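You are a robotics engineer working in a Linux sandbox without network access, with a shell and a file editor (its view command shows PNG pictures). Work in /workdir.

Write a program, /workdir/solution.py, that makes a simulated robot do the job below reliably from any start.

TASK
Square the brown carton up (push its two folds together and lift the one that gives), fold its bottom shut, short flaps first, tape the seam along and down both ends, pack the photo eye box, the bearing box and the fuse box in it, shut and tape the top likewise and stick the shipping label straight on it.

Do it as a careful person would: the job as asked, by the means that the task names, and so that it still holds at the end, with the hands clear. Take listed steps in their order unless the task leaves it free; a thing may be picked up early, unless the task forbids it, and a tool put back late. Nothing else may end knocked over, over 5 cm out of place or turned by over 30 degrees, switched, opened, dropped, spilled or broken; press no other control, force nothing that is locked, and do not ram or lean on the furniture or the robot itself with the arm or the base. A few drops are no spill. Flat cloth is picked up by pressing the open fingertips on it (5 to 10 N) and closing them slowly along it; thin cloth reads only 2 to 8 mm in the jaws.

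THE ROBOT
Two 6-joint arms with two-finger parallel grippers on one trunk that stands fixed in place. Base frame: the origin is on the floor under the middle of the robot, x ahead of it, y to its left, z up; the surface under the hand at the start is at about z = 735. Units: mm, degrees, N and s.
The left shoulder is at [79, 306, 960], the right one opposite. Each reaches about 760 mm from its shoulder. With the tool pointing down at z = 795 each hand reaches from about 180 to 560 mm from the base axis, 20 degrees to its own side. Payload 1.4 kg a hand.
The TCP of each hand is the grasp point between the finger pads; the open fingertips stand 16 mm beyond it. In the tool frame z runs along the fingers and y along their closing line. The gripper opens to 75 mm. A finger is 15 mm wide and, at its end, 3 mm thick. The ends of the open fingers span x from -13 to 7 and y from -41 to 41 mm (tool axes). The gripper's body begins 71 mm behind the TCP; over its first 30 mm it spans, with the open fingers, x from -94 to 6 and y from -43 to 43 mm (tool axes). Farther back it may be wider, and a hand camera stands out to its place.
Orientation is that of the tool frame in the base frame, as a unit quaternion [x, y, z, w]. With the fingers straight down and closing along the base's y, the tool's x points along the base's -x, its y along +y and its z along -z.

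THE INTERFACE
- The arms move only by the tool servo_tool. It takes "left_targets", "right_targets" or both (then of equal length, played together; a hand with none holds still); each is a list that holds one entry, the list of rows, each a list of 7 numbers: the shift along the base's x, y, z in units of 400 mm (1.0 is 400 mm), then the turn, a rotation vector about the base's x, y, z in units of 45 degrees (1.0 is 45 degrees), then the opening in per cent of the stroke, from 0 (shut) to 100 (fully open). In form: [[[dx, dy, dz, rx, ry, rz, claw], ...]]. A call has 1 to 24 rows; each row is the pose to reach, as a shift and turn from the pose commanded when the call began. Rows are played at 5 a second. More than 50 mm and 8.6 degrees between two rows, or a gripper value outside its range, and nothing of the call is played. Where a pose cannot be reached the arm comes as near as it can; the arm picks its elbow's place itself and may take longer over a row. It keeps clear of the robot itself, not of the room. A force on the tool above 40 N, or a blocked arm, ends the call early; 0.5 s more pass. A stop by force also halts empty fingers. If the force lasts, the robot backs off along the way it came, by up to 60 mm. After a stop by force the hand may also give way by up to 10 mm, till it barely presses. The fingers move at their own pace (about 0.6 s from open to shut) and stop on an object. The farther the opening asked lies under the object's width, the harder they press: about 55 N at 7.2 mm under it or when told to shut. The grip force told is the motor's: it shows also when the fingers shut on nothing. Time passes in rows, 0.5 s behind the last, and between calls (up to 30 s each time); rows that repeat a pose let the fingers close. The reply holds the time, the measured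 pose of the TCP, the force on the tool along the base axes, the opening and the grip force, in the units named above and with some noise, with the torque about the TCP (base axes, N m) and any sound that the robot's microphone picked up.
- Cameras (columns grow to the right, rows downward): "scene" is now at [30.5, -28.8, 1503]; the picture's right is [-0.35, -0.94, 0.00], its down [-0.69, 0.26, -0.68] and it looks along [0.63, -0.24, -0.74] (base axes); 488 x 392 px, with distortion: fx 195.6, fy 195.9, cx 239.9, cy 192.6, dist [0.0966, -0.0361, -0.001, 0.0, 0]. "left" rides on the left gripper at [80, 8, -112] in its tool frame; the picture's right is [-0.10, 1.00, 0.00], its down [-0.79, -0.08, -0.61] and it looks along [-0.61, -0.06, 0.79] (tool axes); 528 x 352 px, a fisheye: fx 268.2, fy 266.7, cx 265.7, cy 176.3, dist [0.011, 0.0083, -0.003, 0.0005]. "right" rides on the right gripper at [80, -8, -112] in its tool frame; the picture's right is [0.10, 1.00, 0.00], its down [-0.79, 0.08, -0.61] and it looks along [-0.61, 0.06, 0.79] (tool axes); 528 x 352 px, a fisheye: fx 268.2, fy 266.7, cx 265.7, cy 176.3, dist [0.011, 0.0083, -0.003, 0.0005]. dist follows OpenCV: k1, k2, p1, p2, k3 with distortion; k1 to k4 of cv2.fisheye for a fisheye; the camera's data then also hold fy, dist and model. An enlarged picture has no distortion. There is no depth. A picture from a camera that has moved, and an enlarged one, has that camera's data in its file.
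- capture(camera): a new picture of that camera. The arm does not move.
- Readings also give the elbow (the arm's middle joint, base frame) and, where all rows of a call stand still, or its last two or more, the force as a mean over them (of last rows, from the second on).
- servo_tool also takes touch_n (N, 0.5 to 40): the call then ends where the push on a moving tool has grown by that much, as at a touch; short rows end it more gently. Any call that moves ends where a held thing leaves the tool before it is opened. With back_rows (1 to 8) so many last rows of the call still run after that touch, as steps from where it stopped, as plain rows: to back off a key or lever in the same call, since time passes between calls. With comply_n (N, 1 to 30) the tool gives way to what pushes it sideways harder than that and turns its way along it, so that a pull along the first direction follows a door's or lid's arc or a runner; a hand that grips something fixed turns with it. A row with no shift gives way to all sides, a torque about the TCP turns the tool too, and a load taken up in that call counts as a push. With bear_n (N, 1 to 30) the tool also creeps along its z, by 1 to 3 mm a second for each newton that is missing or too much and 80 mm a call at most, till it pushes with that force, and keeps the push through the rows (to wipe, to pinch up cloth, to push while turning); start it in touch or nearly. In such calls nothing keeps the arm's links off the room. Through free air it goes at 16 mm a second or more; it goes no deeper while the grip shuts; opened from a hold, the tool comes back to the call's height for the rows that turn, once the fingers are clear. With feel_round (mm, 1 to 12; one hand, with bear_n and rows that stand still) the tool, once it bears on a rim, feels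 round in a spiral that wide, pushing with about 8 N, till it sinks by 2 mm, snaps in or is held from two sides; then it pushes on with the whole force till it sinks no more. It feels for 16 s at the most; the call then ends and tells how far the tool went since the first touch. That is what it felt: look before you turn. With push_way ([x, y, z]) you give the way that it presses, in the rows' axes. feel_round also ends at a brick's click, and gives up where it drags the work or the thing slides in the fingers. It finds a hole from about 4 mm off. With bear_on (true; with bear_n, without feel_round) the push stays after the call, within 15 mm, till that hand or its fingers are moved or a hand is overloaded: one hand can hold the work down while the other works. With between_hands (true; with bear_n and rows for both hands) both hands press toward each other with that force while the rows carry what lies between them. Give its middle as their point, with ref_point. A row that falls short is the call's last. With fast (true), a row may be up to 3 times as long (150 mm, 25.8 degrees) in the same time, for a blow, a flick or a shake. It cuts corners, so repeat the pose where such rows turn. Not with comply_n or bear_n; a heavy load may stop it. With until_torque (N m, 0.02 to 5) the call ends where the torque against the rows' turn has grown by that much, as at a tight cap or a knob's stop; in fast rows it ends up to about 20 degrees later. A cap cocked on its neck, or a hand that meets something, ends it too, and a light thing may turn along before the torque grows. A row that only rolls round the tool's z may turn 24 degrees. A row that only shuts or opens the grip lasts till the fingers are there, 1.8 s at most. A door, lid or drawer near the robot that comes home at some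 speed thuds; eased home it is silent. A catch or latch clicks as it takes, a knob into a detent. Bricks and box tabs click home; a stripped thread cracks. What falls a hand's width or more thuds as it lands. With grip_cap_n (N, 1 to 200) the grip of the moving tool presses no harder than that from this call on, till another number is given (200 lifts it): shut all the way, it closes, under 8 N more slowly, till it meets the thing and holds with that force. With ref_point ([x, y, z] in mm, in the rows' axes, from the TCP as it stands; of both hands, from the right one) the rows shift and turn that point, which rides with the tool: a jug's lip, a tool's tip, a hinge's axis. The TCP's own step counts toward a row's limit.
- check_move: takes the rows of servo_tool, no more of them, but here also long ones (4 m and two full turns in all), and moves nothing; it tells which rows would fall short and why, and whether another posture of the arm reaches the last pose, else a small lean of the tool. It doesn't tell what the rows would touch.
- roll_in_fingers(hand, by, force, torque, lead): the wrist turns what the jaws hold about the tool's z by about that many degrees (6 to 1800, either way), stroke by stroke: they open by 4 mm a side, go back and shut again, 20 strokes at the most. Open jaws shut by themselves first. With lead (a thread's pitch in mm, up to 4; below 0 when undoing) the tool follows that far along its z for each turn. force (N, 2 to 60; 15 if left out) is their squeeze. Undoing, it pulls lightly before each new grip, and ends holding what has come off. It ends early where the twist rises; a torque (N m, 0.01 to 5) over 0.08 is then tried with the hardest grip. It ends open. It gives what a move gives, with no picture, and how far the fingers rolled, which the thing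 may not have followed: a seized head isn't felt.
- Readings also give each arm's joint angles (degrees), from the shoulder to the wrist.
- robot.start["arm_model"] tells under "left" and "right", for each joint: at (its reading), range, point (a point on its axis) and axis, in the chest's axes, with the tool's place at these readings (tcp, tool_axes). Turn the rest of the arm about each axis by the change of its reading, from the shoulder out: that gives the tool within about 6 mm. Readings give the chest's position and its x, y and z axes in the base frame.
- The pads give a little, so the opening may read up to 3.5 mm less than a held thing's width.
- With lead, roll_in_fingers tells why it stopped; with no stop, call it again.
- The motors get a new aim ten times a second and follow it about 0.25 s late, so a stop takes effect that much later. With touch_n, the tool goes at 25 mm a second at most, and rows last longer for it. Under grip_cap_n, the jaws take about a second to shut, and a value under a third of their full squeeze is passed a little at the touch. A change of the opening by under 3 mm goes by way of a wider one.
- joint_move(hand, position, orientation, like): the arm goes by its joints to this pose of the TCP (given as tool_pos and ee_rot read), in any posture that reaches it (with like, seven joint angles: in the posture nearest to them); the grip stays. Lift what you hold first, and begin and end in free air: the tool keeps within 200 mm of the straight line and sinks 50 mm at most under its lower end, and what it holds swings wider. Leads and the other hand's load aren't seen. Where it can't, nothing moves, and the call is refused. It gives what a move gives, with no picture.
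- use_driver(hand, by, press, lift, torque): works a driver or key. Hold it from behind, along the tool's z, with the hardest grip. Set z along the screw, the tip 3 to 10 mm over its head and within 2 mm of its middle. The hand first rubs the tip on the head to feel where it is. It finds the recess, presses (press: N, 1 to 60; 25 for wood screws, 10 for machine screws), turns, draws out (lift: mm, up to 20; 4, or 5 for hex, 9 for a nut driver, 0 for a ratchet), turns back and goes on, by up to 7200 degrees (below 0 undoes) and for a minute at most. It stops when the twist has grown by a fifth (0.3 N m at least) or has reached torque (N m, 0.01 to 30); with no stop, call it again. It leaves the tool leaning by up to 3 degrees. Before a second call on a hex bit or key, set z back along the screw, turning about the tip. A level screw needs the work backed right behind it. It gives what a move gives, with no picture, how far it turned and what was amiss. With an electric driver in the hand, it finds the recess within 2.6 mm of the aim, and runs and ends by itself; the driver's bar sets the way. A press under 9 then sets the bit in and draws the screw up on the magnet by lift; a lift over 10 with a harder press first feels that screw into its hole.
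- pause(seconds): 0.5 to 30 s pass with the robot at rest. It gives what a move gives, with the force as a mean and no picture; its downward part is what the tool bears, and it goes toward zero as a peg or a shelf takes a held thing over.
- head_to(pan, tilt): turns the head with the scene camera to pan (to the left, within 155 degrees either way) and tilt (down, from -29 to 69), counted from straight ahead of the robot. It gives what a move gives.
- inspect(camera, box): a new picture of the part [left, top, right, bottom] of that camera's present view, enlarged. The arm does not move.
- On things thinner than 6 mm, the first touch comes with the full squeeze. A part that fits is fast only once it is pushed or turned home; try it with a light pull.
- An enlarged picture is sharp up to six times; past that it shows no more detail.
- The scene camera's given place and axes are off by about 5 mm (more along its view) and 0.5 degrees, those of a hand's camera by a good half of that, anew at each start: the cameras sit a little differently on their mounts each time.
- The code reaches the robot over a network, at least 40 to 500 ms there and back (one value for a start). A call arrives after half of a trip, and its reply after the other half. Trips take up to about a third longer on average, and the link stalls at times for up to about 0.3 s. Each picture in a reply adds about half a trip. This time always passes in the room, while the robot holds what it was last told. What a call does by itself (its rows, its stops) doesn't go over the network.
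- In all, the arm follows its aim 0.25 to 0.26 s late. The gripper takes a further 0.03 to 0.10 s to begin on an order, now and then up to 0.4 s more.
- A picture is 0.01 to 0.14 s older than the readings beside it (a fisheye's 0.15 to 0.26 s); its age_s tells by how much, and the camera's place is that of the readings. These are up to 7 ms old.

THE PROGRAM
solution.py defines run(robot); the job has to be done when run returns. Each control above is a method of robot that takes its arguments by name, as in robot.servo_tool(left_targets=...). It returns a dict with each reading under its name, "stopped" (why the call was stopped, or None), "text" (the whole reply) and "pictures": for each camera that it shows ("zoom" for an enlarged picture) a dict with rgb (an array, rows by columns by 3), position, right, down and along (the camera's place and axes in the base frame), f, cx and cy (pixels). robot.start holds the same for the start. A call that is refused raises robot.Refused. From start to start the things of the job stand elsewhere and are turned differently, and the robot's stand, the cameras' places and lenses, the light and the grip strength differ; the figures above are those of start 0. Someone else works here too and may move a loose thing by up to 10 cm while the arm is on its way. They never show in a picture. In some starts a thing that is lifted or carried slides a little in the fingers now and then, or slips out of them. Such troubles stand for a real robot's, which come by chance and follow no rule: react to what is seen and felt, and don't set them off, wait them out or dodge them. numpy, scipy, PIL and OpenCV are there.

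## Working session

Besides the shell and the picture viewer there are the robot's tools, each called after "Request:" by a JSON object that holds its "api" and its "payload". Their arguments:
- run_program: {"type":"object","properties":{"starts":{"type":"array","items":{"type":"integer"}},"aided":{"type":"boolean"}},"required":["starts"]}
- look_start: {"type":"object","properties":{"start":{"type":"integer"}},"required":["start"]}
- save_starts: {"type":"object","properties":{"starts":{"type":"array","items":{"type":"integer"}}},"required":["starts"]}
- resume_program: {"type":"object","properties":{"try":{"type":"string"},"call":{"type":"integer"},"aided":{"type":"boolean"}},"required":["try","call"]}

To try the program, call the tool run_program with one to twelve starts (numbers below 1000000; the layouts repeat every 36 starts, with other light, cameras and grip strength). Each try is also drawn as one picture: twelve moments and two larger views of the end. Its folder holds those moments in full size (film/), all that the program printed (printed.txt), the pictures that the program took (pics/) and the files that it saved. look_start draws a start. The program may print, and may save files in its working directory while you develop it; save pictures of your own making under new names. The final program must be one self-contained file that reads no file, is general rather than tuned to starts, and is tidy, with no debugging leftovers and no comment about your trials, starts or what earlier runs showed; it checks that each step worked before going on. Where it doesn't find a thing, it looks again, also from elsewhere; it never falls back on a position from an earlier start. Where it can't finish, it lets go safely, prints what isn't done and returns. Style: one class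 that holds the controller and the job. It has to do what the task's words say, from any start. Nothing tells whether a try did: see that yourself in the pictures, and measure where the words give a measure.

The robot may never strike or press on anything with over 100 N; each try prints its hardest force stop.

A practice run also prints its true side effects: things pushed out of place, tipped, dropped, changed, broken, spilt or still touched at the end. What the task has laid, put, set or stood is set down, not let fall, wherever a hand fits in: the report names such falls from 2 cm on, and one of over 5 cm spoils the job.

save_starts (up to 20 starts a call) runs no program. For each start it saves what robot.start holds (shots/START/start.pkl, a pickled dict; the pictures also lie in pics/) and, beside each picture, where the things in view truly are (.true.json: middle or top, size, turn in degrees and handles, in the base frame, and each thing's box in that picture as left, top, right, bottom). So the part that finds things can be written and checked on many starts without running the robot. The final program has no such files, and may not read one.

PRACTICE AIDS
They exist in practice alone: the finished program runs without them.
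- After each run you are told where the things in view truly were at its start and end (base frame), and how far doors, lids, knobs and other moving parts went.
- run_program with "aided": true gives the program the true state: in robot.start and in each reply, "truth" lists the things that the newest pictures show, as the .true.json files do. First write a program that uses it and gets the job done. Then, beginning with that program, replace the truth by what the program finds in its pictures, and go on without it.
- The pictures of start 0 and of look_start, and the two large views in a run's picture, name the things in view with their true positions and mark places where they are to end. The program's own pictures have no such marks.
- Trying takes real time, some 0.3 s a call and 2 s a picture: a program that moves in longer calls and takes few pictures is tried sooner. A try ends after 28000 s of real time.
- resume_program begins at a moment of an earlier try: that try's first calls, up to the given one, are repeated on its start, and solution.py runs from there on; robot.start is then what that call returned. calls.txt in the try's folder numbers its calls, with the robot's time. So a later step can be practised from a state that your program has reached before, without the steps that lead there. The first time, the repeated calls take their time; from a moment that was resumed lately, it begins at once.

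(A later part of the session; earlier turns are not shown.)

```bash
cd /workdir && cat src/f_look.py src/h_pack.py
```

```text
    # ------------------------------------------------------------ looking

    def scene_view(self, picture):
        view = view_of(picture)
        return dict(view, pose=view['pose'] @ self.scene_error)

    def hand_view(self, hand):
        """A picture of a hand's camera; the arm must have been at rest."""
        picture = self.robot.capture(camera=hand)['pictures'][hand]
        return dict(view_of(picture), pose=self.tip(hand) @ self.mounts[hand] @ nudge(self.errors[hand][9:]))

    def turn_head(self, pan):
        self.reading = self.robot.head_to(pan=pan, tilt=56.)
        self.scene = self.scene_view(self.robot.capture(camera='scene')['pictures']['scene'])

    def zoom(self, point, size):
        """An enlarged picture, size mm wide, round a point."""
        whole = np.array(self.scene['light'].shape[::-1])
        half = size / 2 * self.scene['f'] / length(point - origin(self.scene['pose'])) * whole / whole[0]
        middle = np.clip(project(self.scene, np.array(point, float)), half, whole - half)
        box = np.r_[middle - half, middle + half].astype(int).tolist()
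        return self.scene_view(self.robot.inspect(camera='scene', box=box)['pictures']['zoom'])

    def overviews(self):
        """Views of the whole table, set after set: from the head, from the head turned, and from the hands."""
        for pan in (-15., -35., 10.):
            self.turn_head(pan)
            yield [self.scene, self.zoom((480, 130, TABLE), 800), self.zoom((520, -400, TABLE), 900)]
        self.stand_back(LOOKING)
        self.reading = self.robot.pause(seconds=1.)
        views = [self.hand_view(hand) for hand in SIDE]
        self.stand_back(PARKED)
        yield views

    def close_up(self, name, place, view=None):
        """Refines a thing's place in this or an enlarged picture. Gives the picture, or None if it is not there."""
        shape = self.shape_of(name)
        middle = carry(on_table(*place), bounds(shape)).mean(0)
        view = view or self.zoom(middle, CLOSE_UP.get(name, 320))
        if name == 'leaflet':
            self.places[name] = np.array(place)
            return view
        if name == 'carton':
            opposite = (*(2 * middle[:2] - place[:2]), place[2] + 180)
            place = min((settle(view, shape, guess)[0] for guess in (place, opposite)), key=lambda guess: slot_light(view, guess))
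        place, share = settle(view, shape, place)
        if name in BOXES and name in self.homes:
            fallen = on_its_side(self.boxes[name])
            other_place, other_share = settle(view, box_shape(fallen), place)
            if other_share > max(share, .45):
                self.boxes[name], place, share = fallen, other_place, other_share
        if share > .45:
            self.places[name] = np.array([*place[:2], wrap(place[2])])
            return view

    def find(self, names):
        """Searches the table for these things, and gives a close picture of each."""
        self.stand_back(PARKED)
        found = {}
        for views in self.overviews():
            if not self.places:
                self.near, self.left = table_edges(self.scene)
            for name in set(names) - set(found):
                xs = 560 if name == 'leaflet' else 150, 1000
                scans = [scan(view, MARKS[name], xs, (-850, self.left), YAWS.get(name, range(0, 180, 6))) for view in views]
                (score, place), view = max(zip(scans, views), key=lambda pair: pair[0][0])
                view = score > .4 and (self.close_up(name, place) or view.get('model') == 'fisheye' and self.close_up(name, place, view))
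                if view:
                    found[name] = view
            if len(found) == len(names):
                return found
        raise RuntimeError('not found: ' + ', '.join(set(names) - set(found)))

    def hidden(self, name):
        """Whether the carton hides a thing from the head."""
        ray = np.linspace((*self.places[name][:2], TABLE), origin(self.scene['pose']), 60)
        return name != 'carton' and gap(ray, self.blocks(['carton'])[0]).min() < 25

    def refind(self, name):
        """Looks at a thing where it was, and searches for it if it has gone."""
        if name not in self.places or not (self.close_up(name, self.places[name]) or self.hidden(name)):
            self.find([name])

    def survey(self):
        """Finds everything, and from the things' known sizes how the head camera sits on its mount."""
        views = self.find(list(MARKS))
        del views['leaflet']

        def model(values):
            return [(dict(view, pose=view['pose'] @ nudge(values[:6])), placed(on_table(*place), self.shape_of(name)))
                    for (name, view), place in zip(views.items(), values[6:].reshape(-1, 3))]
        start = np.concatenate([np.zeros(6), *(self.places[name] for name in views)])
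        values = fit(model, start, [5, 7, 9, .5, .5, .5] + [30, 30, 10] * len(views), (8, 8, 4, 2, 2))[0]
        self.scene_error = self.scene_error @ nudge(values[:6])
        self.places.update(zip(views, values[6:].reshape(-1, 3)))

    def view_points(self, hand, count=8):
        """Postures, as unlike as can be, in which a hand's camera sees much of what is on the table."""
        random, tries = np.random.default_rng(1), 3000
        carton = carry(on_table(*self.places['carton']), bounds(self.shape)).mean(0)
        others = np.mean([(*self.places[name][:2], TABLE) for name in (*BOXES, 'label')], 0)
        poses = (aim(random.uniform(-70, 70, tries) - 30 * SIDE[hand], random.uniform(-5, 45, tries))
                 @ turn(X, random.uniform(-35, 35, tries)) @ turn(Z, random.uniform(-50, 50, tries)))
        camera = (carton + (others - carton) * (.55 if hand == 'left' else .05) + random.normal(0, 20, (tries, 3))
                  - direct(poses, (-.35, 0, .94)) * random.uniform(280, 400, (tries, 1)))
        poses[:, :3, 3] = camera - direct(poses, origin(self.mounts[hand]))
        joints, frames, room = self.posture(hand, poses)
        middles, radii = self.arm_balls(frames, np.zeros(tries), np.vstack([FINGER_BALLS, HAND_BALLS]))
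        margin = np.min([(gap(middles, corners) - radii).min(-1) for corners in self.blocks(self.places)], 0)
        margin = np.minimum(margin, self.body_margin(frames, middles, radii))
        joints = joints[(room > 8) & (margin > 55) & (origin(poses)[:, 2] > TABLE + 120) & (poses[:, 2, 2] < -.55)][:150]
        chosen = joints[:1]
        while len(chosen) < count:
            chosen = np.vstack([chosen, joints[length((joints[:, None] - chosen) * (2, 1, 1, 1, 1, .7)).min(1).argmax()]])
        return chosen[np.argsort(chosen[:, 5])]

    def fit_arm(self, hand):
        """Fits the errors of an arm to where its camera was seen to be and where it touched the table."""
        joints, cameras, weights = map(np.array, zip(*self.sightings[hand]))
        usual = np.array([1, 1, 1, 5, 5, 3, 20, 20, 20, 2.5, 2.5, 4, .35, .35, .35])

        def misses(errors):
            poses = inverse(cameras) @ true_pose(hand, joints, errors) @ self.mounts[hand] @ nudge(errors[9:])
            heights = [(true_pose(hand, touch, errors)[2, 3] - TABLE - 1.2) / .3 for touch in self.touches[hand]]
            return np.concatenate([*(weight @ six_of(pose) for weight, pose in zip(weights, poses)), heights, errors / usual])
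        self.errors[hand] = least_squares(misses, self.errors[hand], loss='soft_l1', f_scale=2).x

    def calibrate(self):
        """The arms are not where they read: each camera is located from the things in several postures."""
        before = dict(self.places)
        shape = [piece for name in set(MARKS) - {'leaflet'} for piece in placed(on_table(*self.places[name]), self.shape_of(name))]
        for hand in SIDE:
            self.sightings[hand] = []
            for joints in self.view_points(hand):
                self.travel({hand: np.r_[joints, 0]})
                self.reading = self.robot.pause(seconds=.5)
                pose, share, information = locate(self.hand_view(hand), shape)
                if share > .4:
                    doubt = 4 * inverse(information + 1e-6 * np.eye(6)) + np.diag(np.repeat((.7, .15), 3) ** 2)
                    self.sightings[hand].append((self.bent_joints(hand), pose, np.linalg.cholesky(inverse(doubt)).T))
            self.stand_back(PARKED, [hand])
        for name in ('carton', 'tape gun', *BOXES):
            self.refind(name)
        if length(self.places['carton'] - before['carton']) > 4 or min(map(len, self.sightings.values())) < 5:
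            raise RuntimeError('the hands could not be located')
        for hand in SIDE:
            self.fit_arm(hand)

    def carton_looks(self):
        """Pictures of the carton, each with places to look for it: where it was, then all round, then from the side."""
        place = self.places['carton']
        middle = carry(on_table(*place), bounds(self.shape)).mean(0)
        self.stand_back()
        yield self.zoom(middle, 620), place[None]
        self.stand_back(PARKED)
        for pan in (-15., -30.):
            self.turn_head(pan)
            yield self.zoom(middle, 900), place + block(range(-120, 121, 40), range(-120, 121, 40), (-40, -20, 0, 20, 40))

    @staticmethod
    def match(view, shape, guesses, angle):
        """The place and angle near these with which shape(values) suits a picture best, and the share of its outline met."""
        values = max(([*guess, angle] for guess in guesses), key=lambda values: agreement(view, shape(values)))
        values = climb(lambda values: agreement(view, shape(values)), values, (10, 10, 6, 8))[0]
        return fit(lambda values: [(view, shape(values))], values, [10] * 4, (16, 8, 4, 2, 2))[:2]

    def measure(self, *shapes):
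        """Measures the carton, which may be askew, and tells which of these shapes it has; without any, it has kept its own."""
        shapes = shapes or [self.shape]
        for view, guesses in self.carton_looks():
            matches = [self.match(view, lambda values: placed(on_table(*values[:3]) @ shear(values[3]), shape), guesses, 0)
                       for shape in shapes]
            scores = np.array([agreement(view, placed(on_table(*values[:3]) @ shear(values[3]), shape))
                               for (values, _), shape in zip(matches, shapes)])
            best = int(np.argmax(scores / abs(scores).max() + [.15 * share for _, share in matches]))
            if matches[best][1] > .35:
                self.places['carton'], self.shape, self.sight = matches[best][0][:3], shapes[best], view
                return best
        raise RuntimeError('the carton is not as it should be')

    def measure_corner(self):
        """Measures the lying carton and the angle between its walls."""
        def shape(values):
            return placed(on_table(*values[:3]), lying_shape(values[3]))
        for view, guesses in self.carton_looks():
            values, share = max((self.match(view, shape, guesses, corner) for corner in (8, 45, 90)), key=lambda pair: pair[1])
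            if share > .35:
                self.places['carton'], self.corner = values[:3], max(values[3], FLAT)
                self.shape = lying_shape(self.corner)
                return
        raise RuntimeError('the carton is not as it should be')

    def confirm(self, hand, name):
        """Checks with the camera of the hand that has come for a thing that it still lies there. Gives the shift to make."""
        self.reading = self.robot.pause(seconds=.5)
        view, shape, known = self.hand_view(hand), self.shape_of(name), self.places[name]
        seen, share, _ = fit(lambda values: [(view, placed(on_table(*values), shape))], known, (4, 4, 3), (8, 4, 2, 2))
        if share < .25 or length(seen - known) > 14 + 3 * self.doubt:
            del self.places[name]
            raise RuntimeError(f'the {name} is no longer where it was')
        return on_table(*(seen + known) / 2) @ inverse(on_table(*known))

    def on_top(self):
        return on_table(*self.places['carton']) @ shift(z=self.middle + HALF_HEIGHTS[0] + BOARD)

    def tape_cover(self):
        """The share of the seam that looks more deeply coloured than the card beside it, in the last picture of the carton."""
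        points = carry(self.on_top(), block(range(-100, 101, 5), (-52, -7, 7, 52), [0]))
        depth = sample(self.sight['chroma'].real, project(self.sight, points)).reshape(-1, 4)
        return np.mean(depth[:, 1:3].min(1) - depth[:, ::3].min(1) > .2)

    def label_on_top(self):
        """The label's place on the carton in the last picture of that, or None."""
        def shape(values):
            return placed(self.on_top() @ shift(*values[:2], -FEEDER_HEIGHT) @ turn(Z, values[2]), LABEL)
        guesses = block(range(-40, 41, 10), range(-45, 46, 10), (-15, 0, 15))
        pale = np.clip(1 - self.sight['chroma'].real / .35, 0, 1)
        scores = [cv2.mean(pale, paint(self.sight, shape(values)))[0] for values in guesses]
        view = dict(self.sight, tints={'white': pale})
        place = fit(lambda values: [(view, shape(values))], guesses[np.argmax(scores)], (10, 10, 10), (12, 8, 4, 2, 2))[0]
        return place if max(scores) > .6 else None

    def seen_inside(self, name):
        """Looks into the carton for a box, with the hand that gets over it best."""
        above = [(cost, [way(shift(z=230) @ aim(*style))]) for cost, style in styles(dict.fromkeys(range(0, 360, 30), 0), {0: 0, 20: 1})]
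        hand = min(SIDE, key=lambda hand: self.effort([(hand, above)], self.places['carton']))
        self.approach({hand: self.plan(hand, above)})
        self.reading = self.robot.pause(seconds=.5)
        view = self.hand_view(hand)
        points = carry(on_table(*self.places['carton']), block(range(-105, 106, 5), range(-70, 71, 5), [35]))
        return (sample(tint(view, BOXES[name].colour), project(view, points)) > .5).sum() * 25 > 300

    def packing_options(self, name):
        """For each hand and grip that fit in the carton: both, the packing and the picking."""
        box, options = self.boxes[name], []
        for lean in (0, 6, -6, 12, -12, 18, -18, 24):
            grips = [box_grip(box, lean, x) for x in (0, 8, -8, 16, -16) if abs(x) < box.long / 4]
            fits = [(min(cost for cost, _ in action), k, action) for k, action in enumerate(packing(box, grip) for grip in grips) if action]
            if fits:
                _, k, action = min(fits)
                options += [(hand, grips[k], action, picking(box, grips[k])) for hand in SIDE]
        return options

    def pick_costs(self, name, works):
        """A function of the carton's places that gives the cost of each of these works that pick a box."""
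        place, hull, costs, middles = self.places.pop(name), bounds(self.shape), [], []
        for hand, action in works:
            rates = self.rate(hand, action, place)
            for k in np.argsort(rates)[:3]:
                down = moved(on_table(*place), action[k][1][1])
                balls, radii = self.arm_balls(self.posture(hand, down.poses)[1], down.widths, np.vstack([FINGER_BALLS, HAND_BALLS]))
                costs.append(rates[k])
                middles.append(balls)
        self.places[name] = place

        def cost(places):
            gaps = gap(carry(inverse(on_table(*places.T))[:, None, None], np.array(middles)), hull) - radii
            return (costs + dread(gaps.min((-1, -2)), 7)).reshape(len(places), len(works), -1).min(-1)
        return cost

    def packing_costs(self, name, options):
        """A function of the carton's places: the costs of the options, and last that of laying the box elsewhere first."""
        box = self.boxes[name]
        straight = self.pick_costs(name, [(hand, pick) for hand, _, _, pick in options])
        anyhow = self.pick_costs(name, [(hand, picking(box, grip)) for hand, grip in box_grips(box)])

        def cost(places):
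            packs = np.column_stack([self.effort([(hand, action)], places, boxes=0) for hand, _, action, _ in options])
            return np.column_stack([packs + straight(places), packs.min(1) + 9 + np.minimum(anyhow(places).min(1), 25)])
        return cost

    def place_for_packing(self, first):
        """Moves the carton to where the boxes that are left, and most of all the first, are easily packed."""
        costs = {name: self.packing_costs(name, self.packing_options(name)) for name in BOXES if name in self.places}
        self.bring([], self.facing(-40)[2],
                   lambda places: sum(cost(places).min(1) * (1 if name == first else .6) for name, cost in costs.items()))

    def pack(self, name):
        """Packs a box; one that no hand can take straight to the carton is first laid within reach."""
        for attempt in range(6):
            self.measure()
            if name in self.homes and self.seen_inside(name):
                return
            for other in {name} | set(BOXES) & set(self.places):
                self.refind(other)
            options = self.packing_options(name)
            costs = self.packing_costs(name, options)(self.places['carton'][None])[0]
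            if costs.min() > 7 and attempt % 3 == 0:
                self.place_for_packing(name)
            elif costs.argmin() == len(options):
                hand, _, _, pick = min(options, key=lambda option: self.effort([option[::2]], self.places['carton']))
                self.shift_box(name, lambda spots: self.effort([(hand, pick)], spots))
            else:
                break
        else:
            raise RuntimeError(f'the {name} is out of reach')
        hand, grip, action, pick = options[self.choose(costs[:-1])]
        with self.reaching_for(name) as place:
            pick = self.plan(hand, pick, place)
        self.grasp(hand, name, pick, box_load(self.boxes[name], grip), self.boxes[name].wide, GENTLE)
        self.set_down(hand, name, self.plan(hand, action, load=self.loads[hand]))

    def label_options(self):
        """For the best grips and both halves of the top: the cost of peeling, the hand, the grip and the label's frame."""
        grips = [(cost, hand, label_grip(*style)) for hand in SIDE
                 for cost, style in styles({0: 0, 20: .5, -20: .5, 38: 1.5, -38: 1.5, 52: 4, -52: 4}, {90: 0, -90: 0})]
        with self.reaching_for('label') as place:
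            grips = [(cost + self.effort([(hand, peeling(grip))], place), hand, grip) for cost, hand, grip in grips]
        return [(*option, shift(0, side, UPRIGHT + HALF_HEIGHTS[0] + BOARD))
                for option in sorted(grips, key=lambda option: option[0])[:10] for side in (30, -30)]

    def lay_label(self):
        """One hand peels the label off and lays it on; the other holds its far end till the fingers are out."""
        def holder(hand, stick):
            return [corners for joints in self.posture(hand, chain(stick[2:]).poses[[0, -1]])[0] for corners in self.arm_blocks(hand, joints)]

        def wishes(places):
            pins = {hand: self.effort([(OTHER[hand], pinning(options[0][3] @ shift(y=-30))[::4])], places) for hand in SIDE}
            return np.min([cost + pins[hand] + self.effort([(hand, sticking(frame, grip))], places)
                           for cost, hand, grip, frame in options], 0)
        self.measure()
        if self.label_on_top() is not None:
            return
        self.refind('label')
        options = self.label_options()
        self.facing(0)
        self.bring([], 0, wishes, by_flap=False)
        place, options, costs = self.places['carton'], self.label_options(), []
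        for cost, hand, grip, frame in options:
            cost += self.effort([(hand, sticking(frame, grip))], place)
            if cost < 60:
                cost += self.rate(OTHER[hand], pinning(frame), place, blocks=holder(hand, self.plan(hand, sticking(frame, grip)))).min()
            costs.append(cost)
        _, hand, grip, frame = options[self.choose(costs)]
        with self.reaching_for('label') as place:
            peel = {hand: self.plan(hand, peeling(grip), place)}
        stick = {hand: self.plan(hand, sticking(frame, grip))}
        pin = {OTHER[hand]: self.plan(OTHER[hand], pinning(frame), blocks=holder(hand, stick[hand]))}
        self.approach(peel)
        self.phase(peel, 1, 10, 2)
        self.phase(peel, 2, hold=5)
        self.phase(peel, 3, 7)
        self.approach(stick)
        self.phase(stick, 1, 6, 2)
        self.approach(pin)
        self.phase(stick, 2, 6, 2)
        self.phase(stick, 3, hold=3)
        self.phase(stick, 4, 8)
        self.phase(pin, 1)
        self.measure()
        if self.label_on_top() is None:
            raise RuntimeError('the label is not on the carton')

    def press_label(self):
        self.measure()
        place = self.label_on_top()
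        if place is None:
            raise RuntimeError('the label is not on the carton')
        action = dabbing(shift(*place[:2], UPRIGHT + HALF_HEIGHTS[0] + BOARD) @ turn(Z, place[2]))
        hand = min(SIDE, key=lambda hand: self.effort([(hand, action)], self.places['carton']))
        self.approach({hand: self.plan(hand, action)}, 14)
        self.measure()
        place = self.label_on_top()
        if place is None or abs(place[2]) > 10:
            raise RuntimeError('the label does not lie straight')

    def steps(self):
        shut = [('fold the short flaps', self.fold_short_flaps), ('fold the long flaps and tape the seam', self.tape_shut)]
        return [('find the things', self.survey), ('locate the hands', self.calibrate), ('make room', self.clear_table),
                ('square the carton up', self.square_up), ('stand it bottom up', self.stand_up), *((f'{name} of the bottom', step) for name, step in shut),
                ('lay it on end', self.lay_on_end), ('set it upright', self.set_upright),
                *((f'pack the {name}', lambda name=name: self.pack(name)) for name in BOXES),
                *((f'{name} of the top', step) for name, step in shut),
                ('put the tape gun back', self.return_gun), ('lay the label on', self.lay_label), ('press the label on', self.press_label)]

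    def run(self):
        steps = self.steps()
        try:
            while steps:
                self.retry(steps[0][1], tries=4)
                del steps[0]
        except (RuntimeError, self.robot.Refused) as trouble:
            print(f'Stopped: {trouble}. Not done:', '; '.join(name for name, _ in steps))


def run(robot):
    Packer(robot).run()
```

```bash
cd /workdir && cat src/g_job.py
```

```text
    # ------------------------------------------------------------ handling

    def retry(self, work, *arguments, tries=3):
        """Does a piece of work; if it fails, the hands let go and it begins again."""
        before = self.doubt
        try:
            for left in range(tries, 0, -1):
                try:
                    return work(*arguments)
                except (RuntimeError, self.robot.Refused):
                    self.doubt = 3.
                    self.let_go()
                    if left == 1:
                        raise
        finally:
            self.doubt = before

    def let_go(self):
        """Puts back what the hands hold, and takes them clear. A hand that can't move yet is tried again after the other."""
        carton, low = self.blocks(['carton']), [*SIDE]
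        for hand in low * 2:
            if self.opening(hand) < 1.5:
                self.loads[hand] = EMPTY
            tip = self.tip(hand)
            over = [corners[7, 2] + 45 - tip[2, 3] for corners in carton if gap(origin(tip), corners) < 10]
            width = 0 if self.loads[hand].weight else min(75, self.opening(hand) + 12)
            if hand in low:
                with suppress(RuntimeError, self.robot.Refused):
                    self.follow({hand: way(shift(z=np.array([0, max(60 * (tip[2, 3] < 1000), *over, 0)])) @ tip, width)})
                    low.remove(hand)
        for hand in sorted(SIDE, key=lambda hand: self.loads[hand].weight):
            with suppress(RuntimeError, self.robot.Refused):
                if self.loads[hand].weight:
                    self.set_down(hand, *self.returns[hand])
                self.stand_back(hands=[hand])
        self.cap = FIRM

    def grasp(self, hand, name, phases, load, width, cap):
        """Picks a thing up; width is what it measures between the fingers. Its home is kept till it is set down."""
        self.approach({hand: phases})
        offset = self.confirm(hand, name)
        _, down, shut, lift = (moved(offset, whole) for whole in phases)
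        self.follow({hand: down})
        if length(self.miss(hand, down)) > 9:
            raise RuntimeError(f'the hand did not get round the {name}')
        self.cap = cap
        self.follow({hand: shut}, hold=5)
        if abs(self.opening(hand) - width) > 6:
            raise RuntimeError(f'the {name} is not in the fingers')
        place = self.places.pop(name)
        home = self.homes.setdefault(name, place)
        back = on_table(*home) @ inverse(on_table(*place)) @ np.concatenate([lift.poses[::-1], shut.poses])
        self.loads[hand], self.returns[hand] = load, (name, leaving(back, down.widths[0]), home)
        self.follow({hand: lift})
        if abs(self.opening(hand) - width) > 6:
            raise RuntimeError(f'the {name} slipped')

    def set_down(self, hand, name, phases, place=None):
        """Sets down what the hand holds; place is where that then lies on the table. If it catches, it is tried to each side."""
        width, meant = self.opening(hand), phases
        self.approach({hand: [part(phases[0], slice(-2))]})
        offset = self.trim(hand, part(phases[0], [-3]), X + Y, 3)
        for aside in (0, 8, -8):
            phases = [moved(shift(*aside * meant[0].poses[-1, :2, 0]) @ offset, whole) for whole in meant]
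            self.follow({hand: part(phases[0], slice(-3 if aside else -2, None))}, 10, 2)
            miss = origin(self.tip(hand)) - origin(meant[0].poses[-1])
            if miss[2] < 11:
                break
        if abs(self.opening(hand) - width) > 6:
            raise RuntimeError(f'the {name} slipped')
        if miss[2] > 42 or length(miss[:2]) > 30:
            raise RuntimeError(f'the {name} does not go down')
        self.loads[hand] = EMPTY
        del self.homes[name]
        if place is not None:
            self.places[name] = place
        self.phase({hand: phases}, 1, hold=3)
        self.phase({hand: phases}, 2, 22, 0)
        self.cap = FIRM

    def clutter(self, name, frames):
        """The cost of a thing's lying at these frames, for what is near it and the table's edges."""
        balls, radius = floor_balls(bounds(self.shape_of(name)) * (1, 1.5 if name in BOXES else 1, 1))
        edge = np.minimum(frames[..., 0, 3] - self.near, self.left - frames[..., 1, 3]).min(-1) - 45
        return self.hindrance(carry(frames, balls), radius, np.inf) + dread(edge, 8)

    def shift_box(self, name, drawback):
        """Carries a box to the spot on the table with the least drawback; if no hand gets round it, it is only pushed free."""
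        self.stand_back()
        for other in {name} | set(BOXES) & set(self.places):
            self.refind(other)
        box, options = self.boxes[name], []
        grips = box_grips(box)
        with self.reaching_for(name) as start:
            picks = [self.effort([(hand, picking(box, grip))], start) for hand, grip in grips]
            for k in np.argsort(picks)[:4]:
                hand, grip = grips[k]

                def cost(spots):
                    return (self.effort([(hand, putting(box, grip))], spots) + self.clutter(name, on_table(*spots.T)[:, None])
                            + drawback(spots) + length(spots[:, :2] - HANDY) / 100)
                if picks[k] < 12:
                    spot, total = search(cost, (self.near + 110, 100, start[2]), (90, 130, 120), 120)
                    options.append((total + picks[k], k, spot, self.plan(hand, picking(box, grip), start),
                                    self.plan(hand, putting(box, grip), spot)))
        if not options:
            return self.push_box(name)
        _, k, spot, pick, put = options[self.choose([option[0] for option in options])]
        hand, grip = grips[k]
        self.grasp(hand, name, pick, box_load(box, grip), box.wide, GENTLE)
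        self.set_down(hand, name, put, spot)

    def push_box(self, name):
        """Pushes a box to where a hand gets round it."""
        box, options = self.boxes[name], []
        with self.reaching_for(name) as start:
            for direction in range(0, 360, 90):
                spots = start + np.outer(range(30, 151, 20), (cos(start[2] + direction), sin(start[2] + direction), 0))
                picks = [self.effort([(hand, picking(box, grip))], spots) for hand, grip in box_grips(box)]
                gains = (np.min(picks, 0).clip(0, 30) + length(spots - start) / 40 + length(spots[:, :2] - HANDY) / 40
                         + self.clutter(name, between(start, spots, (.4, .7, 1))))
                for hand in SIDE:
                    costs = gains + self.effort([(hand, pushing(box, direction))], start, spots)
                    options.append((costs.min(), hand, direction, spots[costs.argmin()]))
            _, hand, direction, spot = options[self.choose([option[0] for option in options])]
            phases = self.plan(hand, pushing(box, direction), start, spot)
        self.approach({hand: [urged(phases[0], 1)]}, 12)
        self.places[name] = spot

    def facing(self, yaw):
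        """The carton's place, with that one of its two like directions that is nearer to yaw."""
        x, y, now = self.places['carton']
        self.places['carton'] = np.array([x, y, yaw + wrap(now - yaw, 180)])
        return self.places['carton']

    def slide(self, goal):
        """Slides the folded carton toward a place, with a fingertip of each hand on it."""
        start, hull = self.places['carton'], bounds(self.shape)
        points = block(np.linspace(hull[0, 0] + 28, hull[7, 0] - 28, 5), np.linspace(hull[0, 1] + 28, hull[7, 1] - 28, 4), [0])
        actions, choices = [sliding(x, y) for x, y, _ in points], []
        apart = length(points[:, None] - points)
        lopsided = length((points[:, None] + points)[..., :2] / 2 - hull.mean(0)[:2])
        for share in np.array((1, .6, .3)) * min(1, 40 / (abs(goal[2] - start[2]) + .1)):
            stop = start + share * (goal - start)
            left, right = (np.array([self.rate(hand, action, start, stop).min() for action in actions]) for hand in SIDE)
            leftward = (lambda ys: ys[:, None] - ys)(carry(between(start, stop, [.5])[0], points)[:, 1])
            costs = left[:, None] + right + dread(apart - 60, 40) + dread(leftward - 110, 20) + lopsided / 12 + 12 * (1 - share)
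            choices.append((costs.min(), share, stop, np.unravel_index(costs.argmin(), costs.shape)))
        _, _, stop, chosen = min(choices)
        self.approach({hand: [urged(*self.plan(hand, actions[k], start, stop), 2.3)] for hand, k in zip(SIDE, chosen)}, 14)
        self.places['carton'] = stop

    def drag(self, hand, name, phases, width, goal):
        """Pinches a part of a thing that is so wide, and takes the thing along to goal."""
        plans = {hand: phases}
        self.approach(plans)
        self.cap = GENTLE
        self.phase(plans, 1, hold=5)
        if self.opening(hand) < 1 or abs(self.opening(hand) - width) > 6:
            raise RuntimeError(f'the {name} is not in the fingers')
        self.follow({hand: urged(phases[2], 1.5)}, 12, 2)
        self.places[name] = goal
        self.phase(plans, 3, hold=3)
        self.cap = FIRM
        self.phase(plans, 4, 25, 0)

    def haul(self, goal, by_flap):
        """Takes the standing carton toward a place: between both hands, or by a long flap if that is allowed and easier."""
        start, action = self.places['carton'], dragging(self.middle)
        stops = np.vstack([goal, *(start + share * (goal - start) + block((0, -30), (0, -45, 45), [0]) for share in (.75, .5, .3))])
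        motions = [shoving(int(-start[2] // 90) + k, self.middle) for k in (0, 1)]
        costs = [self.effort(self.both(tipping, *motion), start, stops) + dread(48 - abs(stops[:, 2] - start[2]), 4) for motion in motions]
        costs += [self.effort([(hand, action)], start, stops) + 4 for hand in SIDE if by_flap]
        costs += self.crowding(bounds(self.shape), start, stops) + 16 * labour(goal - stops) / labour(goal - start)
        means, k = divmod(self.choose(costs.ravel()), len(stops))
        if means < len(motions):
            self.squeeze(motions[means], stops[k], self.shape, friction=1)
        else:
            hand = [*SIDE][means - len(motions)]
            self.drag(hand, 'carton', self.plan(hand, action, start, stops[k]), BOARD, stops[k])

    def tow_gun(self, drawback):
        """Draws the tape gun to the spot with the least drawback, and looks where it has got to."""
        action = towing()
        with self.reaching_for('tape gun') as start:
            def cost(spots):
                return (self.effort([('right', action)], start, spots) + drawback(spots)
                        + self.clutter('tape gun', between(start, spots, (.5, 1))))
            spot = search(cost, start, (60, 60, 14))[0]
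            phases = self.plan('right', action, start, spot)
        self.approach({'right': [part(phases[0], [0])]})
        self.confirm('right', 'tape gun')
        self.gun_home = start if self.gun_home is None else self.gun_home
        self.drag('right', 'tape gun', phases, HANDLE, spot)
        self.stand_back(PARKED, ['right'])
        self.refind('tape gun')

    def squeeze(self, motion, goal, shape, friction=0):
        """Both hands squeeze the carton, carry out a motion that leaves it at goal in this shape, and let go."""
        plans = {hand: self.plan(hand, action, self.places['carton'], goal) for hand, action in self.both(tipping, *motion)}
        self.approach(plans)
        self.phase(plans, 1, 8, 2)
        if self.span() < 2 * motion[1] - 25:
            raise RuntimeError('the carton is not between the hands')
        self.follow({hand: urged(phases[2], friction) for hand, phases in plans.items()}, 15)
        self.places['carton'], self.shape = goal, shape
        self.phase(plans, 3, 12, 0)

    def passages(self, goals, boxes):
        """The first stops of the carton's two ways to these places, straight and by the near edge, and the ways' costs."""
        start, hull = self.places['carton'], bounds(self.shape)
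        corners = np.where((goals[:, :1] > start[0]) == (1, 0, 0), start, goals)
        roundabout = self.crowding(hull, start, corners, boxes) + self.crowding(hull, corners, goals, boxes)
        return np.array([goals, corners]), np.array([self.crowding(hull, start, goals, boxes), roundabout])

    def bring(self, works, yaw, wishes=lambda places: 0, by_flap=True):
        """Moves the carton, and boxes that are in the way, till works cost little; it is to point about at yaw."""
        def cost(places, boxes=3):
            return (self.effort(works, places, boxes=boxes) + wishes(places) + self.passages(places, boxes)[1].min(0)
                    + dread(50 - abs(places[:, 2] - yaw), 3))
        seeds = block(range(320, 501, 45), range(-240, 61, 60), (yaw - 13, yaw + 5))
        goal = np.array([*self.places['carton'][:2], yaw])
        for content in range(2, 12):
            start = self.places['carton']
            goal, least = search(cost, np.vstack([goal, start, seeds]), np.array((40, 45, 13)), 60, 5)
            if cost(start[None])[0] < least + content:
                goal = start
            total, blame = cost(goal[None], np.inf)[0], {}
            for name in set(BOXES) & set(self.places):
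                place = self.places.pop(name)
                blame[name], self.places[name] = total - cost(goal[None], np.inf)[0], place
            stops, costs = self.passages(goal[None], 3)
            stop = stops[costs.argmin(), 0]
            if max([0, *blame.values()]) > 4 + content:
                with suppress(RuntimeError, self.robot.Refused):
                    self.retry(self.shift_box, max(blame, key=blame.get), self.intrusion(works, stop, goal), tries=2)
            elif goal is start:
                return
            elif self.corner < 10:
                self.slide(stop)
            else:
                self.haul(stop, by_flap)
            self.measure()

    def intrusion(self, works, stop, goal):
        """The drawback of a box at any spots, for the carton's way by stop to goal and for the hands at their works there."""
        floor, radius = floor_balls(bounds(self.shape))
        frames = between([self.places['carton'], stop], [stop, goal], (.5, .75, 1))
        balls = [(middle, radius) for middle in carry(frames, floor).reshape(-1, 3)]
        for hand, action, *load in works:
            whole = chain(action[self.rate(hand, action, goal, None, *load, boxes=0).argmin()][1])
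            for middles in hand_balls(on_table(*goal) @ whole.poses, whole.widths, np.vstack([FINGER_BALLS, HAND_BALLS])):
                balls += zip(middles, np.r_[FINGER_BALLS[:, 3], HAND_BALLS[:, 3]])
        low = np.array([(*middle[:2], radius) for middle, radius in balls if middle[2] - radius < TABLE + 60])
        return lambda spots: dread((length(spots[:, None, :2] - low[:, :2]) - low[:, 2]).min(1) - 55, 20)

    def tip_over(self, motion, earlier, later, next_works):
        """Gives the carton a quarter turn, from one shape into another and to where the next works cost little."""
        if self.measure(earlier, later):
            return
        start, works, hull = self.places['carton'], self.both(tipping, *motion), bounds(earlier + later)
        goal = search(lambda places: self.effort(works, start, places) + self.effort(next_works, places, boxes=3)
                      + self.crowding(hull, start, places), start, (35, 45, 8))[0]
        self.squeeze(motion, goal, later)
        if self.measure(later, earlier):
            raise RuntimeError('the carton did not turn over')

    # ------------------------------------------------------------ the steps

    def both(self, action, *arguments):
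        return [(hand, action(hand, *arguments)) for hand in SIDE]

    def span(self):
        return length(origin(self.tip('left')) - origin(self.tip('right')))

    def clear_table(self):
        """Takes the boxes to the left, where the standing carton will not shut them in."""
        for name in [*BOXES] * 2:
            if name not in self.places or self.places[name][1] < 0:
                self.shift_box(name, lambda spots: dread(spots[:, 1] - 20, 35))

    def square_up(self):
        """Opens the carton and holds it beyond square, for so long that it springs back to square."""
        for height in (8.5, 10, 7, 9.3, 7.8, 11, 8.5):
            self.measure_corner()
            if 88.5 < self.corner < 98:
                return
            if self.corner < 10:
                self.shape = lying_shape(FLAT)
                self.bring(self.both(squaring, 'right', FLAT) + self.both(tipping, *STAND_UP), -90)
            pusher = 'right' if self.corner < 90 else 'left'
            corner = min(self.corner, 180 - self.corner)
            plans = {hand: self.plan(hand, action) for hand, action in self.both(squaring, pusher, corner, height)}
            self.approach(plans)
            if corner > 10:
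                self.follow({hand: chain(phases[2:5]) for hand, phases in plans.items()}, 20, 0)
            elif not self.break_open(plans):
                continue
            self.shape = lying_shape(80)
            self.phase(plans, 5, 12, 2)
            self.phase(plans, 6, 25, 0)
            self.phase({pusher: plans[pusher]}, 7, 10)
            self.reading = self.robot.pause(seconds=WALL_HOLD if pusher == 'right' else .5)
            self.phase({pusher: plans[pusher]}, 8, 18, 0)
        raise RuntimeError('the carton does not stay square')

    def break_open(self, plans):
        """Pushes the folds of the folded carton together and lifts one. If it does not give, the hands leave it."""
        self.phase(plans, 1, 4, 3)
        for hand in SIDE:
            if abs(self.tip(hand)[2, 3] - TABLE) < 6:
                self.touches[hand].append(self.bent_joints(hand))
                self.fit_arm(hand)
        self.follow({'left': plans['left'][2], 'right': part(plans['right'][0], [-1])}, 6)
        rise = self.trim('right', plans['right'][2], Z, .9)
        self.follow({'left': part(plans['left'][3], [0]), 'right': moved(rise, part(plans['right'][3], [0]))}, 10, 2)
        flat = self.span()
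        if flat > CARTON_LENGTH + CARTON_WIDTH - 12:
            self.follow({'left': plans['left'][3], 'right': moved(rise, plans['right'][3])}, 10, 2)
            self.phase(plans, 4, 6, 3)
            if 8 < flat - self.span() < 40:
                return True
            self.follow({hand: part(chain(phases[:5]), [14, 12, 10, 8, 6]) for hand, phases in plans.items()}, 15)
        self.follow({hand: part(chain(phases[:5]), [4, 3, 1, 0]) for hand, phases in plans.items()}, 15)
        return False

    def stand_up(self):
        self.tip_over(STAND_UP, lying_shape(self.corner), standing(UPSIDE_DOWN), self.both(creasing, UPSIDE_DOWN))

    def lay_on_end(self):
        self.facing(0)
        self.tip_over(LAY_ON_END, standing(UPSIDE_DOWN, SHUT, (SHUT, SHUT)), ON_END, self.both(tipping, *SET_UPRIGHT))

    def set_upright(self):
        self.tip_over(SET_UPRIGHT, ON_END, standing(UPRIGHT), [])
        self.middle = UPRIGHT

    def fold_short_flaps(self):
        self.measure()
        works = self.both(creasing, self.middle)
        self.facing(-90)
        self.bring(works, -90)
        plans = {hand: self.plan(hand, action) for hand, action in works}
        self.approach(plans)
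        self.phase(plans, 1, 15)
        self.reading = self.robot.pause(seconds=FLAP_HOLD)
        self.phase(plans, 2, 20, 0)
        if self.measure(standing(self.middle, SHUT), standing(self.middle)):
            raise RuntimeError('the short flaps stay up')

    def choose_gun_grip(self):
        """The hand's pose on the gun, the phases of taking it, and their cost."""
        action = arming()
        with self.reaching_for('tape gun') as place:
            costs = self.rate('right', action, place)
        best = self.choose(costs)
        return gun_grip(*GUN_GRIPS[best][1][:2]), [moved(on_table(*place), whole) for whole in action[best][1]], costs.min()

    def fetch_gun(self):
        """Looks for the tape gun, and draws it nearer if the hand cannot take it well where it lies."""
        self.stand_back(PARKED, ['right'])
        self.refind('tape gun')
        for content in (6, 12, 20):
            start = self.places['tape gun']
            if self.choose_gun_grip()[2] < content:
                return
            self.tow_gun(lambda spots: self.effort([('right', arming())], spots) * 2 + labour(spots - start) / 2)
        raise RuntimeError('the tape gun is out of reach')

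    def return_gun(self):
        for _ in range(4):
            if self.gun_home is None:
                return
            self.stand_back(PARKED, ['right'])
            self.refind('tape gun')
            if labour(self.places['tape gun'] - self.gun_home) < .5:
                return
            self.tow_gun(lambda spots: 25 * labour(spots - self.gun_home))
        raise RuntimeError('the tape gun is not back in its place')

    def tape_shut(self):
        """Folds the long flaps, holds them with the left hand and tapes them with the right."""
        self.facing(0)
        states = [*itertools.product((0, SPRUNG), repeat=2), (SHUT, SHUT)] if self.doubt else [(0, 0)]
        rests = states[self.measure(*(standing(self.middle, SHUT, state) for state in states))]
        self.fetch_gun()
        grip, low = self.choose_gun_grip()[0], 40 if self.doubt else 42
        seam, side = holding(self.middle)
        folds = [(hand, folding(hand, self.middle, rest)) for hand, rest in zip(SIDE, rests)]
        works = folds + [('left', seam), ('left', side), ('right', taping(self.middle, grip, low), gun_load(grip))]
        works += self.both(tipping, *LAY_ON_END) * (self.middle == UPSIDE_DOWN)
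        self.bring(works, 10, by_flap=not any(rests))
        seam, side = self.plan('left', seam), self.plan('left', side)
        self.fold_long_flaps({hand: self.plan(hand, action) for hand, action in folds}, seam[0])
        grip, pick, _ = self.choose_gun_grip()
        self.grasp('right', 'tape gun', pick, gun_load(grip), HANDLE, FIRM)
        self.roll_tape(self.plan('right', taping(self.middle, grip, low), load=self.loads['right']), seam, side)
        self.stand_back(hands=['left'])
        self.set_down('right', *self.returns['right'])
        self.measure()
        if self.tape_cover() < .8:
            raise RuntimeError('the seam is not taped')

    def fold_long_flaps(self, plans, hold):
        """Both hands fold a flap; then the left one goes on to hold both down."""
        self.approach(plans)
        self.phase(plans, 1, 9, 2)
        if max(length(self.miss(hand, plans[hand][1])) for hand in SIDE) > 18:
            raise RuntimeError('the long flaps do not shut')
        self.shape = standing(self.middle, SHUT, (SHUT, SHUT))
        self.reading = self.robot.pause(seconds=8.)
        self.follow({'left': chain([plans['left'][2], hold])}, 15, 2)
        if abs(self.miss('left', hold)[2] - 3) > 8:
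            raise RuntimeError('the long flaps do not lie flat')
        self.phase({'right': plans['right']}, 2, 22, 0)

    def roll_tape(self, tape, seam, side):
        """Runs the gun over the carton; the left hand gives way once the tape holds the flaps."""
        _, far_wall, far_edge, first_part, second_part, near_edge, near_wall, cut, away = tape
        self.approach({'right': tape})
        for harder in (1, 1.3, 1.6):
            offset = self.trim('right', part(tape[0], [-1]), 1, 6)
            if self.roll(moved(offset, far_wall._replace(forces=harder * far_wall.forces)), seam[0])[-1:] == ['rip']:
                break
            self.roll(part(far_wall, [-1])._replace(forces=0 * Z[None]), seam[0])
        else:
            raise RuntimeError('the tape does not stick')
        heard = self.roll(far_edge, seam[0])
        if self.miss('right', far_edge) @ (X - Z) > 9:
            first_part = moved(self.trim('right', part(far_edge, [-1]), 1, 8), first_part)
        heard += self.roll(first_part, seam[0])
        if 'rip' not in heard or 'snap' in heard or length(self.miss('right', first_part)) > 28:
            self.roll(part(tape[0], [0]), seam[0])
            raise RuntimeError('the tape does not run')
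        self.follow({'left': chain([seam[1], side[0]])}, 15)
        heard = self.roll(second_part, side[0]) + self.roll(near_edge, side[0])
        whole = 'rip' in heard and 'snap' not in heard
        heard += self.roll(near_wall, side[0])
        whole = whole and (self.doubt or 'snap' not in heard)
        for k in range(len(cut.poses)):
            if heard[-1:] != ['snap']:
                heard += self.roll(part(cut, [k]), side[0])
        self.follow({'right': away, 'left': side[1]}, 20)
        if not whole:
            raise RuntimeError('the tape broke off')

    def roll(self, tape, hold):
        """The gun follows a way while the left hand holds the carton against it. Gives the sounds of the tape."""
        if length(self.miss('left', hold)) > 32:
            raise RuntimeError('the left hand has slipped off the carton')
        self.heard = ''
        forces = hold.forces[-1] - .8 * tape.forces * (1, 1, 0)
        self.follow({'right': tape, 'left': way(hold.poses[-1], hold.widths[-1], forces)}, 11)
        return re.findall('rip|snap', self.heard)
```

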